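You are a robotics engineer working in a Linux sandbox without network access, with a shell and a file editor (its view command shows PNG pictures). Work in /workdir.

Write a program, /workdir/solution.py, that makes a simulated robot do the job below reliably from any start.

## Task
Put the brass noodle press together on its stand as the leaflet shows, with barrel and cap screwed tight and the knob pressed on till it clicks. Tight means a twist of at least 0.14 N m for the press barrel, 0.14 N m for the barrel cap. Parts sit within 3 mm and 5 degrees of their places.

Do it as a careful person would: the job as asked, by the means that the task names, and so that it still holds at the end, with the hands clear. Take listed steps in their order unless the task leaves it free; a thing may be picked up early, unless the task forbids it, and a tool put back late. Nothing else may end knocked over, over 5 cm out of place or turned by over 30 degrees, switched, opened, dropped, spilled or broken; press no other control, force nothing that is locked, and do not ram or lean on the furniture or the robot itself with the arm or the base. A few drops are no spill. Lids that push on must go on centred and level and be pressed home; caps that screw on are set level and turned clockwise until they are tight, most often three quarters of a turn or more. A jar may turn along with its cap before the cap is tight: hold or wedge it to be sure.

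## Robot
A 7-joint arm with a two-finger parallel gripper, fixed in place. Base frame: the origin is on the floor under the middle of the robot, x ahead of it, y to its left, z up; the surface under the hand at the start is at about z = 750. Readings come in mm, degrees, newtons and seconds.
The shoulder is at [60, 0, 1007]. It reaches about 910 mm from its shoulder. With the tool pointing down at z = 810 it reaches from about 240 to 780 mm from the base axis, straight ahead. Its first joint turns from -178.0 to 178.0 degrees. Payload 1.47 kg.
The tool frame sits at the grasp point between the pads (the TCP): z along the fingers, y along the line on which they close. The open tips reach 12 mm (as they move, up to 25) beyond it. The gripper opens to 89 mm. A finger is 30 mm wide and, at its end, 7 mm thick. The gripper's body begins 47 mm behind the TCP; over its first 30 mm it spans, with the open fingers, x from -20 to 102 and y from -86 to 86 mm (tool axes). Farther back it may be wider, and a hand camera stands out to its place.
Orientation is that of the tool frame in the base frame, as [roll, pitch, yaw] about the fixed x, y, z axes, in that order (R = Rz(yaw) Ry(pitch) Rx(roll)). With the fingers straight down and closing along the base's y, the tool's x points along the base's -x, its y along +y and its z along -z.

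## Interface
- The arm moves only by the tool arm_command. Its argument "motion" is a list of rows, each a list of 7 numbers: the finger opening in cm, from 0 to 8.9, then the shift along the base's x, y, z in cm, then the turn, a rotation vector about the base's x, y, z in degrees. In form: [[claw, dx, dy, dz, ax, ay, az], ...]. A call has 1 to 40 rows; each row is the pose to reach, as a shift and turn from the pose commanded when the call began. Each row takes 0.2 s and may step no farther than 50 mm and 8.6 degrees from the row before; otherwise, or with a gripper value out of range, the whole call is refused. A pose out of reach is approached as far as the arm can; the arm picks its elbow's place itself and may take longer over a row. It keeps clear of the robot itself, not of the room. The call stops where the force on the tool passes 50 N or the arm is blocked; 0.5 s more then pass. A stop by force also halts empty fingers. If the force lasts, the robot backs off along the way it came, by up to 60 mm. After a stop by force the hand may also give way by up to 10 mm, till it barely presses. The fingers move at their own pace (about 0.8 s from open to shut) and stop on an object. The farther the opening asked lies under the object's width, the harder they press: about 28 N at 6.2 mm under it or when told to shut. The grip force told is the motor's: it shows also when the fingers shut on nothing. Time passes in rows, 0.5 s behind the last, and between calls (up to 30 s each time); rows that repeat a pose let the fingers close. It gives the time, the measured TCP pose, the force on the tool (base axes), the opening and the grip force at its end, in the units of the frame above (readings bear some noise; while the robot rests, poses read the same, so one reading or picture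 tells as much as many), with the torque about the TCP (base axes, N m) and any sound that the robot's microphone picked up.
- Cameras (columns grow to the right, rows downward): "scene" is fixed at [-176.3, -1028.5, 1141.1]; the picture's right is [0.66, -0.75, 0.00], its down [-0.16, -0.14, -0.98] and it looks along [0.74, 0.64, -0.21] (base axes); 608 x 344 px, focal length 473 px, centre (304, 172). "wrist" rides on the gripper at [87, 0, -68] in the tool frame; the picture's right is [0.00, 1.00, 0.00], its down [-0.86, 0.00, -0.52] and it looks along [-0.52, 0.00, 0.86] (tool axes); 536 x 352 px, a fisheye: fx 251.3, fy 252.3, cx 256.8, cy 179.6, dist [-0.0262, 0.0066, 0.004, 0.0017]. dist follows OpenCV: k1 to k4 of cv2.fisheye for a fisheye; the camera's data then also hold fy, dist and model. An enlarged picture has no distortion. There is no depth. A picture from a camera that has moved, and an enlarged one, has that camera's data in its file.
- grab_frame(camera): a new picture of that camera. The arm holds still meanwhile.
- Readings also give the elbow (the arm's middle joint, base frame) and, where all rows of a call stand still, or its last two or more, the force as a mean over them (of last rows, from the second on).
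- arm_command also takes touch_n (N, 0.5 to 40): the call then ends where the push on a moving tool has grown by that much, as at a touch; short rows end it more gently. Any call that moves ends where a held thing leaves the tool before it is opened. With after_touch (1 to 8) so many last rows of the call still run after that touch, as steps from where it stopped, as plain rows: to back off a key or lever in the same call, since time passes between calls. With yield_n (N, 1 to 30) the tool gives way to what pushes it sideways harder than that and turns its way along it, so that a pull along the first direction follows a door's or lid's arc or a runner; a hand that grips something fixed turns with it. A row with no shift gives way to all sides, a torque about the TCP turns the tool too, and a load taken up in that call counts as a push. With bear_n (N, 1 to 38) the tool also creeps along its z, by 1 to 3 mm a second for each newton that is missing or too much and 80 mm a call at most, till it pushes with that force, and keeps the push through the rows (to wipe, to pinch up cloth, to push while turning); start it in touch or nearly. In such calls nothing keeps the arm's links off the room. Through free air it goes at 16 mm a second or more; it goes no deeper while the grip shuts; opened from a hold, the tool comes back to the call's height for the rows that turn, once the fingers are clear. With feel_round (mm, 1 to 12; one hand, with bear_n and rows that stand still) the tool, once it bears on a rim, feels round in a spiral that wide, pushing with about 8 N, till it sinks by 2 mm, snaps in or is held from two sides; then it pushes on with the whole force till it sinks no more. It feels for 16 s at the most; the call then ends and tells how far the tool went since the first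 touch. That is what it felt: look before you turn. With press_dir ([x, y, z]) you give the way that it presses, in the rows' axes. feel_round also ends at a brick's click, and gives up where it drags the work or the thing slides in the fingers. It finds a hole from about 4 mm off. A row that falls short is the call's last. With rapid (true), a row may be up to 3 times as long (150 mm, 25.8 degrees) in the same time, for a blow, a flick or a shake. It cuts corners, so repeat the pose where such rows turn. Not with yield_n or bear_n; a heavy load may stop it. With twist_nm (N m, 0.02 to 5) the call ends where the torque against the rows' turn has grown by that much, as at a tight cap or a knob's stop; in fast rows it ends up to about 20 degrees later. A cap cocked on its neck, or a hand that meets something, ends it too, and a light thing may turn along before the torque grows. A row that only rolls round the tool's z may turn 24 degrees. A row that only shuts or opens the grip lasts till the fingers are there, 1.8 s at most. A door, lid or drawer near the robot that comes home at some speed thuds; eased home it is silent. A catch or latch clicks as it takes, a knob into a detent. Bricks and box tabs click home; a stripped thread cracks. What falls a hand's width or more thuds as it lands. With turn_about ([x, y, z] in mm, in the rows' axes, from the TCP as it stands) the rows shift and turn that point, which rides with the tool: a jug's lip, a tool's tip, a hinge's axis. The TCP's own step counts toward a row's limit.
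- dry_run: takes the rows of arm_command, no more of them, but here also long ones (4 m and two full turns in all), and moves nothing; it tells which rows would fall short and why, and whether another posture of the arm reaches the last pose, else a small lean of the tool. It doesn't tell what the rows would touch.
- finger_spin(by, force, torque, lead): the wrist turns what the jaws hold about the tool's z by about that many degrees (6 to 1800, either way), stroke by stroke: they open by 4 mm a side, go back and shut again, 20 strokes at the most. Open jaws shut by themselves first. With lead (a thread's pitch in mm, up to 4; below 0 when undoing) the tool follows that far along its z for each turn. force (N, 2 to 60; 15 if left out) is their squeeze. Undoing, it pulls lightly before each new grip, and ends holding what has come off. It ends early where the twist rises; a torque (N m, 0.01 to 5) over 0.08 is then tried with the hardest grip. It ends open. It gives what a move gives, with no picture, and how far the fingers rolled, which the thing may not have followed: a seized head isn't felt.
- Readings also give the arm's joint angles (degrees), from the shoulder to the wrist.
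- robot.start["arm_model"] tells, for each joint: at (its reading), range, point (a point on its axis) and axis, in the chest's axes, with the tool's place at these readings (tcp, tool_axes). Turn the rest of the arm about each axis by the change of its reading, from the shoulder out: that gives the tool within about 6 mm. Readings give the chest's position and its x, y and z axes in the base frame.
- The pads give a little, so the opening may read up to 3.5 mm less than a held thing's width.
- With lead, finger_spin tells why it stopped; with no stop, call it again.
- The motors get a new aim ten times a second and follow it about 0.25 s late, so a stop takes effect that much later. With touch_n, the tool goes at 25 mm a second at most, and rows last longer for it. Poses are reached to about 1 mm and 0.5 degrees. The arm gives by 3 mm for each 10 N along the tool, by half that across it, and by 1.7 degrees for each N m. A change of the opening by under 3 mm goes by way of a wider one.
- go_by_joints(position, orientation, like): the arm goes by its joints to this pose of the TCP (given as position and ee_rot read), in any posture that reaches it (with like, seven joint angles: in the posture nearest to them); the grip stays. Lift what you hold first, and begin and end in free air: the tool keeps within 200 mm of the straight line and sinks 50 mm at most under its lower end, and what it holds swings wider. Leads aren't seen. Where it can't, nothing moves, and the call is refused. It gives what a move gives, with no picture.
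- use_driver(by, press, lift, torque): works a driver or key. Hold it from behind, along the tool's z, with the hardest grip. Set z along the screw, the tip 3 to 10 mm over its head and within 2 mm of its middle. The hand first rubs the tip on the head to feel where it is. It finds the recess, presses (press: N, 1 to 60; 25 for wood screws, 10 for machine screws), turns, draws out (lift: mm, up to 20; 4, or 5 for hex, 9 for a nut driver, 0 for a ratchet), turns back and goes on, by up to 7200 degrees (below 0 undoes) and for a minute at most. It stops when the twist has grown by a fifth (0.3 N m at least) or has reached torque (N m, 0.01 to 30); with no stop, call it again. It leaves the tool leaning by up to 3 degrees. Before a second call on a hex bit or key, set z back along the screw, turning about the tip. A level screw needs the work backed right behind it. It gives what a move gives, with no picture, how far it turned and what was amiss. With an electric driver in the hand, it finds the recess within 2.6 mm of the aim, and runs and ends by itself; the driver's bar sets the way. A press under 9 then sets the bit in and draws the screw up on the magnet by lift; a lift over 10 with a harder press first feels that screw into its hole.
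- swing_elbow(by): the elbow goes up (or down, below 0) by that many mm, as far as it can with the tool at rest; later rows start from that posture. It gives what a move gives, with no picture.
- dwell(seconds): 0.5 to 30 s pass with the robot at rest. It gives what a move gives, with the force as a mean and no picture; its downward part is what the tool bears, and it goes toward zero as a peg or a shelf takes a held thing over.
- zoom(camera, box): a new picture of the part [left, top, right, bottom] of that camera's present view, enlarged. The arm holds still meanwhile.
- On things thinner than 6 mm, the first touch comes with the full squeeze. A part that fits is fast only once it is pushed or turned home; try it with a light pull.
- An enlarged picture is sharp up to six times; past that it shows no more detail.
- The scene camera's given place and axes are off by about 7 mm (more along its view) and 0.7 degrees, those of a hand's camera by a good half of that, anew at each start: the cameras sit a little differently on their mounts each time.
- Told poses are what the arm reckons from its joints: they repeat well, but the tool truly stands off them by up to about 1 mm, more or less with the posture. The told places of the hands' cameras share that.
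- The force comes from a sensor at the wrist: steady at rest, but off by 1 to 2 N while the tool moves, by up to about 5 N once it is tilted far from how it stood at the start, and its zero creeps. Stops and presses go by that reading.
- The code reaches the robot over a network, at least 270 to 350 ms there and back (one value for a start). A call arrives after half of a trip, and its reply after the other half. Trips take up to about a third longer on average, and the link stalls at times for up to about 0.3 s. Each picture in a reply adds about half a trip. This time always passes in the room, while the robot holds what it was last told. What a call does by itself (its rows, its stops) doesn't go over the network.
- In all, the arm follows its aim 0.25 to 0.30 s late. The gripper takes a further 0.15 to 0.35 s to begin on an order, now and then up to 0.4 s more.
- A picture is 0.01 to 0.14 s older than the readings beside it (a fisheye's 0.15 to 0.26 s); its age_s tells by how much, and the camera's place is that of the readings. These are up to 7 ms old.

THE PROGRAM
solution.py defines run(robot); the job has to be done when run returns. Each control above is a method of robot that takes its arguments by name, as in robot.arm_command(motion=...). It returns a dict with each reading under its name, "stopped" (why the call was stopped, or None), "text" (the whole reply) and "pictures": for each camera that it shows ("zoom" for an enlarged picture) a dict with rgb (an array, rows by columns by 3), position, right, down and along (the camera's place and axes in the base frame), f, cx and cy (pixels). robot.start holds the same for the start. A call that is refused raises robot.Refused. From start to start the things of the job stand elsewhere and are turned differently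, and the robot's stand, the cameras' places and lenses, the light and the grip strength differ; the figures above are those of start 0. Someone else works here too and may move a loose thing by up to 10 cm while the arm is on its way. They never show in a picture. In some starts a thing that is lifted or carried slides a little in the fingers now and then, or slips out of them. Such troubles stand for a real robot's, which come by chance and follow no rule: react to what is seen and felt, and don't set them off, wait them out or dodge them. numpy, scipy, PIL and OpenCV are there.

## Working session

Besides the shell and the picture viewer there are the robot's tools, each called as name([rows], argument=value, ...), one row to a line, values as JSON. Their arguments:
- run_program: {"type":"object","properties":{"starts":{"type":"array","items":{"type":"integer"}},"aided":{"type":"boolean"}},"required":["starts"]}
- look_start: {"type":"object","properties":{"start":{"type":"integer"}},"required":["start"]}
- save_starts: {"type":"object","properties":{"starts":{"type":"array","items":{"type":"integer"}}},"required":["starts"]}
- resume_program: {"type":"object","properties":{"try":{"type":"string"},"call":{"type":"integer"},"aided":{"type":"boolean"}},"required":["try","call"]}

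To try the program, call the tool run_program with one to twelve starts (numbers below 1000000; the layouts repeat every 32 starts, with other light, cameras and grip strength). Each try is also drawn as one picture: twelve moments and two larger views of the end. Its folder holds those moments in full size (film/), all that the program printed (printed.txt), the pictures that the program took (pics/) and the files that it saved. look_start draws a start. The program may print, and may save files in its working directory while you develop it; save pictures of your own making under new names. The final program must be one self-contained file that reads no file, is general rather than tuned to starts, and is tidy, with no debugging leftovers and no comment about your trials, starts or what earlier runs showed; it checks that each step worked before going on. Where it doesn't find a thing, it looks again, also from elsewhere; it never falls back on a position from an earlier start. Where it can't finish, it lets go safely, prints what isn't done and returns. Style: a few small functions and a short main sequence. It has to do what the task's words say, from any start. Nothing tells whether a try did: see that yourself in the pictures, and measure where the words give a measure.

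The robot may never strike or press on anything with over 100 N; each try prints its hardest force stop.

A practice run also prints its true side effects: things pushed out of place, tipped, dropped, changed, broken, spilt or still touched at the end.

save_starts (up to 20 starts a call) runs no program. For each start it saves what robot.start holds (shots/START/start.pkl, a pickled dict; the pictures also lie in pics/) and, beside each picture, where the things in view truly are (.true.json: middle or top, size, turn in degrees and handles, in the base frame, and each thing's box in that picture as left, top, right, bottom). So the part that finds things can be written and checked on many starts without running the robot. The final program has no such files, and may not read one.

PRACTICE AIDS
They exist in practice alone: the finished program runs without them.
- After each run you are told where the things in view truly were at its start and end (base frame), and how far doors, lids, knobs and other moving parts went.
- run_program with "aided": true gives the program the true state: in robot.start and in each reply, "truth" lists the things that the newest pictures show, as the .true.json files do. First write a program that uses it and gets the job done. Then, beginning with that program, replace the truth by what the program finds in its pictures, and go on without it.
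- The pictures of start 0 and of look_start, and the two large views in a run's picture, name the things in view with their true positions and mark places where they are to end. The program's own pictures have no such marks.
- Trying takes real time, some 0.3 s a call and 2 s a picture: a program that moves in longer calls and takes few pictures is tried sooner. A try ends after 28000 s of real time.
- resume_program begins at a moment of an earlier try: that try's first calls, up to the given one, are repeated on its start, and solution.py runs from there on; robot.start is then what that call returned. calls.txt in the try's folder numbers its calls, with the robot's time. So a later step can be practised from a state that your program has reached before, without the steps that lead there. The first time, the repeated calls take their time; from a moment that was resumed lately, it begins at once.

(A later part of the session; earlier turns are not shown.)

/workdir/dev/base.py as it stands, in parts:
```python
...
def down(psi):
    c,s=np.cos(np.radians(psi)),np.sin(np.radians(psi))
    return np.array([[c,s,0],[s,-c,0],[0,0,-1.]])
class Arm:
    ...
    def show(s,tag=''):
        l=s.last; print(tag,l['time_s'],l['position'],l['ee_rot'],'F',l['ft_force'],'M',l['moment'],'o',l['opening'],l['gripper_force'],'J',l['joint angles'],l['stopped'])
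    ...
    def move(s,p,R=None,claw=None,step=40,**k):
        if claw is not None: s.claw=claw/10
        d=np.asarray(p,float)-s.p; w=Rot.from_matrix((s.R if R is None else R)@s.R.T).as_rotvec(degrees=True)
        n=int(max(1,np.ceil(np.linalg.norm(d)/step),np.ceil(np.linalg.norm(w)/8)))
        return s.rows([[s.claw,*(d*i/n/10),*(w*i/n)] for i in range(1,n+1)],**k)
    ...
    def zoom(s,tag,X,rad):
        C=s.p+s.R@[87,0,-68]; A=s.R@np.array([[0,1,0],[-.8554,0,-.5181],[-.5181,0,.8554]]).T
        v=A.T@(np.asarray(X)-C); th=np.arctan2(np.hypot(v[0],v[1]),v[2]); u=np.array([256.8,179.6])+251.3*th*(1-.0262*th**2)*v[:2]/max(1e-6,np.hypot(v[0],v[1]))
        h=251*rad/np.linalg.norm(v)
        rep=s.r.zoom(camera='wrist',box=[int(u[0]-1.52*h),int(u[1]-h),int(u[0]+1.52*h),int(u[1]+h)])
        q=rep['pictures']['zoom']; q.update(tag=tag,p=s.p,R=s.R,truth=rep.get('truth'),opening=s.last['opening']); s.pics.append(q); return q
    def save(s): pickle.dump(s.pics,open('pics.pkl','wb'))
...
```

```bash
cd /workdir
cat dev/base.py > solution.py; cat >> solution.py <<'EOF'
def run(robot):
    a=Arm(robot); T={}
    def note(rep):
        for t in rep.get('truth') or []: T[t['name']]=t
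    note(robot.start)
    first=True
    for k,az in enumerate((15,-12,-38)):
        for off in (-110,0,110)[::1 if k%2==0 else -1]:
            p=[60+480*np.cos(np.radians(az)),480*np.sin(np.radians(az)),1100]
            (a.go if first else a.move)(p,down(az+off)); first=False
            rep=robot.zoom(camera='wrist',box=[97,0,417,320]); q=rep['pictures']['zoom']; q.update(tag='survey',p=a.p,R=a.R,truth=rep.get('truth'),opening=a.last['opening']); a.pics.append(q); note(rep)
    def look(n,off,d,rad,pitch=0):
        X=np.array(T[n]['centre']); az=np.degrees(np.arctan2(X[1],X[0]-60)); R=Rot.from_euler('xyz',[180,pitch,az+off],degrees=True).as_matrix()
        p=X-R@(np.array([87,0,-68])+d*np.array([-.31,0,.95])); a.move(p,R); a.zoom(n,X,rad/1.52); a.pics[-1]['T']=dict(T)
        if np.linalg.norm(a.p-p)>3: a.show('short '+n)
    for off,d,pitch in ((150,270,20),(90,260,0),(0,260,0),(-90,260,0),(-150,270,20)): look('press stand',off,d,85,pitch)
    s=1
    for n,rad in [('noodle die',45),('press barrel',70),('plunger',80),('barrel cap',50),('wooden knob',45)]:
        for off in (-120,0,120)[::s]: look(n,off,270,rad)
        s=-s
    a.pics[0]['T']=T; a.save()
EOF
```

```text
(no output)
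```

run_program(starts=[1,4,10,12,13,2,8,11], aided=true)

```text
start 1: the program ran to its end; ended at 110 s after 58 calls; force stops 0; side effects: none; picture: runs/006_start1/film.png
truly, at the start (base frame, mm): press stand middle [573.0, -392.0, 780.0], turned 23.0 degrees; noodle die middle [487.0, -139.0, 769.0], turned -89.0 degrees; plunger middle [552.0, 214.0, 763.0], turned 36.0 degrees; press barrel middle [572.0, -167.0, 805.0], turned 123.0 degrees; barrel cap middle [466.0, -60.0, 769.0], turned 46.0 degrees; wooden knob middle [556.0, -40.0, 775.0], turned -53.0 degrees; press board middle [540.0, -38.0, 758.0], turned -89.0 degrees
truly, at the end (base frame, mm): press stand middle [573.0, -392.0, 780.0], turned 23.0 degrees; noodle die middle [487.0, -139.0, 769.0], turned -89.0 degrees; plunger middle [552.0, 214.0, 763.0], turned 36.0 degrees; press barrel middle [572.0, -167.0, 805.0], turned 123.0 degrees; barrel cap middle [466.0, -60.0, 769.0], turned 46.0 degrees; wooden knob middle [556.0, -40.0, 775.0], turned -53.0 degrees; press board middle [540.0, -38.0, 758.0], turned -89.0 degrees; teaspoon middle [695.0, -20.0, 757.0], turned -84.0 degrees; tumbler middle [730.0, -155.0, 796.0], turned -90.0 degrees; mug middle [865.0, -175.0, 797.0], turned 110.0 degrees; canteen tray middle [900.0, 120.0, 761.0], turned -88.0 degrees

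start 4: the program ran to its end; ended at 104 s after 58 calls; force stops 0; side effects: none; picture: runs/006_start4/film.png
truly, at the start (base frame, mm): press stand middle [559.0, -245.0, 780.0], turned 86.0 degrees; noodle die middle [553.0, -90.0, 769.0], turned -90.0 degrees; plunger middle [685.0, -275.0, 809.0], turned 43.0 degrees; press barrel middle [698.0, -160.0, 803.0], turned 89.0 degrees; barrel cap middle [486.0, -12.0, 768.0], turned -97.0 degrees; wooden knob middle [600.0, 60.0, 775.0], turned 100.0 degrees; press board middle [608.0, 10.0, 758.0], turned -90.0 degrees; tumbler middle [780.0, -105.0, 796.0], turned -90.0 degrees
truly, at the end (base frame, mm): press stand middle [559.0, -245.0, 780.0], turned 86.0 degrees; noodle die middle [553.0, -90.0, 769.0], turned -90.0 degrees; plunger middle [685.0, -275.0, 809.0], turned 43.0 degrees; press barrel middle [698.0, -160.0, 803.0], turned 89.0 degrees; barrel cap middle [486.0, -12.0, 768.0], turned -97.0 degrees; wooden knob middle [600.0, 60.0, 775.0], turned 100.0 degrees; press board middle [608.0, 10.0, 758.0], turned -90.0 degrees; teaspoon middle [745.0, 30.0, 757.0], turned -84.0 degrees; tumbler middle [780.0, -105.0, 796.0], turned -90.0 degrees; mug middle [915.0, -125.0, 797.0], turned 110.0 degrees; canteen tray middle [950.0, 170.0, 761.0], turned -88.0 degrees
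short plunger 72.9 [687.0, -263.6, 997.2] [-179.7, -0.2, -143.1] F [0.3, -0.4, -0.1] M [0.05, 0.04, 0.0] o 88.8 0.1 J [-17.3, 61.8, -33.3, 19.0, 29.3, 101.7, 115.2] None
short plunger 79.7 [681.8, -274.5, 997.3] [179.9, 0.1, 12.3] F [0.2, 0.2, -0.2] M [-0.02, 0.02, 0.0] o 88.8 0.1 J [-23.6, 58.6, -0.7, 22.6, 0.5, 98.9, -36.2] None

start 10: the program ran to its end; ended at 110 s after 58 calls; force stops 0; side effects: none; picture: runs/006_start10/film.png
truly, at the start (base frame, mm): press stand middle [583.0, -292.0, 780.0], turned -30.0 degrees; noodle die middle [493.0, -46.0, 769.0], turned -91.0 degrees; plunger middle [562.0, -188.0, 770.0], turned -2.0 degrees; press barrel middle [471.0, 35.0, 805.0], turned -103.0 degrees; barrel cap middle [429.0, 120.0, 768.0], turned -86.0 degrees; wooden knob middle [464.0, -174.0, 767.0], turned 36.0 degrees; press board middle [550.0, 54.0, 758.0], turned -91.0 degrees; tumbler middle [730.0, -55.0, 796.0], turned -90.0 degrees
truly, at the end (base frame, mm): press stand middle [583.0, -292.0, 780.0], turned -30.0 degrees; noodle die middle [493.0, -46.0, 769.0], turned -91.0 degrees; plunger middle [562.0, -188.0, 770.0], turned -2.0 degrees; press barrel middle [471.0, 35.0, 805.0], turned -103.0 degrees; barrel cap middle [429.0, 120.0, 768.0], turned -86.0 degrees; wooden knob middle [464.0, -174.0, 767.0], turned 36.0 degrees; press board middle [550.0, 54.0, 758.0], turned -91.0 degrees; tumbler middle [730.0, -55.0, 796.0], turned -90.0 degrees; teaspoon middle [695.0, 80.0, 757.0], turned -84.0 degrees; mug middle [865.0, -75.0, 797.0], turned 110.0 degrees

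start 12: the program ran to its end; ended at 109 s after 58 calls; force stops 0; side effects: none; picture: runs/006_start12/film.png
truly, at the start (base frame, mm): press stand middle [605.0, -271.0, 780.0], turned -156.0 degrees; noodle die middle [503.0, -40.0, 769.0], turned -90.0 degrees; plunger middle [538.0, 162.0, 817.0], turned 9.0 degrees; press barrel middle [461.0, -128.0, 802.0], turned 77.0 degrees; barrel cap middle [453.0, 161.0, 769.0], turned 126.0 degrees; wooden knob middle [623.0, 251.0, 768.0], turned -9.0 degrees
truly, at the end (base frame, mm): press stand middle [605.0, -271.0, 780.0], turned -156.0 degrees; noodle die middle [503.0, -40.0, 769.0], turned -90.0 degrees; plunger middle [538.0, 162.0, 817.0], turned 9.0 degrees; press barrel middle [461.0, -128.0, 802.0], turned 77.0 degrees; barrel cap middle [453.0, 161.0, 769.0], turned 126.0 degrees; wooden knob middle [623.0, 251.0, 768.0], turned -9.0 degrees; press board middle [558.0, 60.0, 758.0], turned -90.0 degrees; teaspoon middle [695.0, 80.0, 757.0], turned -84.0 degrees; canteen tray middle [900.0, 220.0, 761.0], turned -88.0 degrees; tumbler middle [730.0, -55.0, 796.0], turned -90.0 degrees; milk jug middle [900.0, 470.0, 800.0], turned 0.0 degrees; mug middle [865.0, -75.0, 797.0], turned 110.0 degrees

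start 13: the program ran to its end; ended at 106 s after 58 calls; force stops 0; side effects: none; picture: runs/006_start13/film.png
truly, at the start (base frame, mm): press stand middle [520.0, -313.0, 780.0], turned 37.0 degrees; noodle die middle [499.0, -92.0, 769.0], turned -88.0 degrees; plunger middle [638.0, -237.0, 763.0], turned 35.0 degrees; press barrel middle [732.0, -223.0, 797.0], turned -37.0 degrees; barrel cap middle [488.0, -10.0, 769.0], turned -82.0 degrees; wooden knob middle [560.0, 237.0, 767.0], turned -145.0 degrees
truly, at the end (base frame, mm): press stand middle [520.0, -313.0, 780.0], turned 37.0 degrees; noodle die middle [499.0, -92.0, 769.0], turned -88.0 degrees; plunger middle [638.0, -237.0, 763.0], turned 35.0 degrees; press barrel middle [732.0, -223.0, 797.0], turned -37.0 degrees; barrel cap middle [488.0, -10.0, 769.0], turned -82.0 degrees; wooden knob middle [560.0, 237.0, 767.0], turned -145.0 degrees; press board middle [551.0, 10.0, 758.0], turned -88.0 degrees; teaspoon middle [695.0, 30.0, 757.0], turned -84.0 degrees; canteen tray middle [900.0, 170.0, 761.0], turned -88.0 degrees; milk jug middle [900.0, 420.0, 800.0], turned 0.0 degrees; tumbler middle [730.0, -105.0, 796.0], turned -90.0 degrees
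short press barrel 67.2 [711.1, -214.9, 982.7] [179.8, -0.1, 102.0] F [-0.1, -0.3, 0.6] M [0.06, -0.02, 0.0] o 88.8 0.1 J [-11.8, 62.5, -36.8, 21.0, 32.9, 100.0, -126.3] None
short press barrel 69.4 [712.6, -215.5, 982.3] [179.5, 0.0, 79.4] F [-0.4, -0.3, 0.4] M [0.05, -0.06, -0.01] o 88.8 0.1 J [-11.9, 62.7, -36.2, 20.6, 32.3, 99.7, -103.6] None
short press barrel 71.6 [713.9, -214.7, 982.3] [179.4, 0.3, 95.1] F [-0.3, -0.2, 0.2] M [0.05, -0.05, 0.0] o 88.8 0.1 J [-14.8, 57.9, -13.3, 27.2, 11.3, 94.9, -116.0] None
short plunger 75.8 [660.0, -230.9, 960.0] [179.9, 0.2, -176.5] F [0.0, -0.3, 0.4] M [0.04, 0.0, -0.01] o 88.8 0.1 J [-55.8, 81.1, 112.1, 62.6, -92.0, 113.4, -175.4] None
short plunger 77.4 [660.2, -230.0, 959.7] [179.9, 0.1, -176.4] F [-0.3, -0.1, 0.4] M [0.02, -0.05, -0.01] o 88.8 0.1 J [-55.7, 81.0, 111.9, 62.4, -91.9, 113.4, -175.4] None

start 2: the program ran to its end; ended at 113 s after 58 calls; force stops 0; side effects: none; picture: runs/006_start2/film.png
truly, at the start (base frame, mm): press stand middle [681.0, -251.0, 780.0], turned 80.0 degrees; noodle die middle [603.0, -40.0, 769.0], turned -90.0 degrees; plunger middle [707.0, 38.0, 817.0], turned 69.0 degrees; press barrel middle [702.0, 242.0, 802.0], turned -48.0 degrees; barrel cap middle [573.0, 200.0, 769.0], turned -144.0 degrees; wooden knob middle [709.0, 127.0, 775.0], turned 95.0 degrees; press board middle [658.0, 60.0, 758.0], turned -90.0 degrees
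truly, at the end (base frame, mm): press stand middle [681.0, -251.0, 780.0], turned 80.0 degrees; noodle die middle [603.0, -40.0, 769.0], turned -90.0 degrees; plunger middle [707.0, 38.0, 817.0], turned 69.0 degrees; press barrel middle [702.0, 242.0, 802.0], turned -48.0 degrees; barrel cap middle [573.0, 200.0, 769.0], turned -144.0 degrees; wooden knob middle [709.0, 127.0, 775.0], turned 95.0 degrees; press board middle [658.0, 60.0, 758.0], turned -90.0 degrees; teaspoon middle [795.0, 80.0, 757.0], turned -84.0 degrees; tumbler middle [830.0, -55.0, 796.0], turned -90.0 degrees; canteen tray middle [1000.0, 220.0, 761.0], turned -88.0 degrees; mug middle [965.0, -75.0, 797.0], turned 110.0 degrees
short press barrel 68.0 [701.5, 232.2, 990.2] [-179.7, 0.2, 140.1] F [0.1, 0.2, 0.2] M [-0.02, -0.01, 0.0] o 88.9 0.0 J [21.9, 58.4, -8.4, 24.4, 6.9, 97.6, -121.8] None
short press barrel 75.7 [699.7, 243.1, 989.6] [-179.8, -0.3, -51.2] F [0.4, 0.1, 0.5] M [-0.02, 0.04, 0.0] o 88.9 0.1 J [24.3, 59.6, -16.5, 22.8, 14.1, 98.1, 69.1] None

start 8: the program ran to its end; ended at 107 s after 58 calls; force stops 0; side effects: none; picture: runs/006_start8/film.png
truly, at the start (base frame, mm): press stand middle [591.0, -323.0, 780.0], turned -14.0 degrees; noodle die middle [503.0, -90.0, 769.0], turned -90.0 degrees; plunger middle [529.0, 239.0, 809.0], turned -145.0 degrees; press barrel middle [423.0, 24.0, 802.0], turned -56.0 degrees; barrel cap middle [624.0, 21.0, 769.0], turned -87.0 degrees; wooden knob middle [523.0, 110.0, 775.0], turned -105.0 degrees; press board middle [558.0, 10.0, 758.0], turned -90.0 degrees; teaspoon middle [695.0, 30.0, 757.0], turned -84.0 degrees; tumbler middle [730.0, -105.0, 796.0], turned -90.0 degrees
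truly, at the end (base frame, mm): press stand middle [591.0, -323.0, 780.0], turned -14.0 degrees; noodle die middle [503.0, -90.0, 769.0], turned -90.0 degrees; plunger middle [529.0, 239.0, 809.0], turned -145.0 degrees; press barrel middle [423.0, 24.0, 802.0], turned -56.0 degrees; barrel cap middle [624.0, 21.0, 769.0], turned -87.0 degrees; wooden knob middle [523.0, 110.0, 775.0], turned -105.0 degrees; press board middle [558.0, 10.0, 758.0], turned -90.0 degrees; teaspoon middle [695.0, 30.0, 757.0], turned -84.0 degrees; tumbler middle [730.0, -105.0, 796.0], turned -90.0 degrees; canteen tray middle [900.0, 170.0, 761.0], turned -88.0 degrees

start 11: the program ran to its end; ended at 102 s after 58 calls; force stops 0; side effects: none; picture: runs/006_start11/film.png
truly, at the start (base frame, mm): press stand middle [515.0, -437.0, 780.0], turned 106.0 degrees; noodle die middle [503.0, -190.0, 769.0], turned -90.0 degrees; plunger middle [584.0, -135.0, 817.0], turned 16.0 degrees; press barrel middle [674.0, -366.0, 797.0], turned 60.0 degrees; barrel cap middle [432.0, -51.0, 767.0], turned -142.0 degrees; wooden knob middle [422.0, -195.0, 767.0], turned -49.0 degrees
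truly, at the end (base frame, mm): press stand middle [515.0, -437.0, 780.0], turned 106.0 degrees; noodle die middle [503.0, -190.0, 769.0], turned -90.0 degrees; plunger middle [584.0, -135.0, 817.0], turned 16.0 degrees; press barrel middle [674.0, -366.0, 797.0], turned 60.0 degrees; barrel cap middle [432.0, -51.0, 767.0], turned -142.0 degrees; wooden knob middle [422.0, -195.0, 767.0], turned -49.0 degrees; press board middle [558.0, -90.0, 758.0], turned -90.0 degrees; tumbler middle [730.0, -205.0, 796.0], turned -90.0 degrees; teaspoon middle [695.0, -70.0, 757.0], turned -84.0 degrees
short press barrel 64.2 [651.1, -347.6, 982.1] [179.8, -0.1, 90.0] F [0.2, -0.2, 0.1] M [0.03, 0.03, 0.0] o 88.8 0.0 J [-26.5, 61.9, -22.6, 20.3, 20.3, 99.1, -124.2] None
short press barrel 66.1 [652.1, -348.7, 981.7] [179.6, 0.0, 74.8] F [0.3, 0.0, -0.2] M [0.0, 0.05, 0.01] o 88.8 0.1 J [-26.9, 62.5, -21.8, 19.2, 19.6, 99.2, -108.8] None
short press barrel 68.1 [653.9, -349.1, 981.2] [179.3, 0.2, 90.5] F [0.6, 0.1, -0.4] M [-0.01, 0.08, 0.01] o 88.8 0.0 J [-28.1, 57.9, -9.5, 27.1, 8.3, 94.7, -122.9] None
short plunger 73.0 [600.8, -179.1, 1000.3] [-179.9, 0.3, -164.0] F [0.1, 0.0, -0.1] M [0.0, 0.02, 0.01] o 88.8 0.0 J [-64.3, 82.3, 119.1, 82.0, -85.8, 119.4, -175.3] None
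short plunger 74.5 [599.9, -180.2, 999.2] [-179.9, 0.3, -164.0] F [-0.7, -0.4, 0.7] M [0.03, -0.08, -0.01] o 88.8 0.1 J [-63.7, 83.9, 120.9, 82.2, -87.7, 121.0, -175.2] None
```

```bash
cd /workdir
python3 - <<'EOF'
import pickle,numpy as np,cv2
from PIL import Image
M=Image.new('RGB',(400*5,400*3))
P=pickle.load(open('runs/006_start13/pics.pkl','rb'))
for k,q in enumerate(P[:9]): M.paste(Image.fromarray(q['rgb']).resize((400,400)),((k%5)*400,(k//5)*400))
print(P[0]['f'],P[0]['cy'])
for j,s in enumerate((1,4,10,12,13,11)):
    P=pickle.load(open(f'runs/006_start{s}/pics.pkl','rb'))
    L=np.log(np.concatenate([q['rgb'][::4,::4].reshape(-1,3) for q in P[:9]])+8.)
    c=L-L.mean(1,keepdims=True); w=np.median(c[(np.ptp(c,axis=1)<.35)&(L.mean(1)>4)],0); print(s,w.round(3),np.exp(np.median(L,0)).round())
    L=np.log(np.concatenate([cv2.blur(q['rgb'],(2,2)).reshape(-1,3) for q in P])+8.)-w
    H=np.histogram2d(L[:,0]-L[:,1],L[:,1]-L[:,2],bins=200,range=[[-.2,1.8],[-.2,1.8]])[0]
    im=cv2.applyColorMap(cv2.resize((np.log1p(H)*24).clip(0,255).astype(np.uint8),(400,400)),cv2.COLORMAP_INFERNO)[...,::-1].copy()
    for t in range(40,400,40): im[t,::4]=255; im[::4,t]=255
    k=9+j; M.paste(Image.fromarray(im),((k%5)*400,(k//5)*400))
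M.resize((1600,960)).save('pics/m.png')
EOF
```

```text
276.1 312.7
1 [ 0.064  0.008 -0.071] [135. 119. 103.]
4 [-0.005  0.007  0.001] [130. 124. 118.]
10 [ 0.037  0.009 -0.045] [143. 132. 118.]
12 [ 0.018  0.014 -0.032] [129. 119. 110.]
13 [-0.01   0.019 -0.008] [155. 148. 136.]
11 [ 0.044 -0.002 -0.041] [123. 108.  98.]
```

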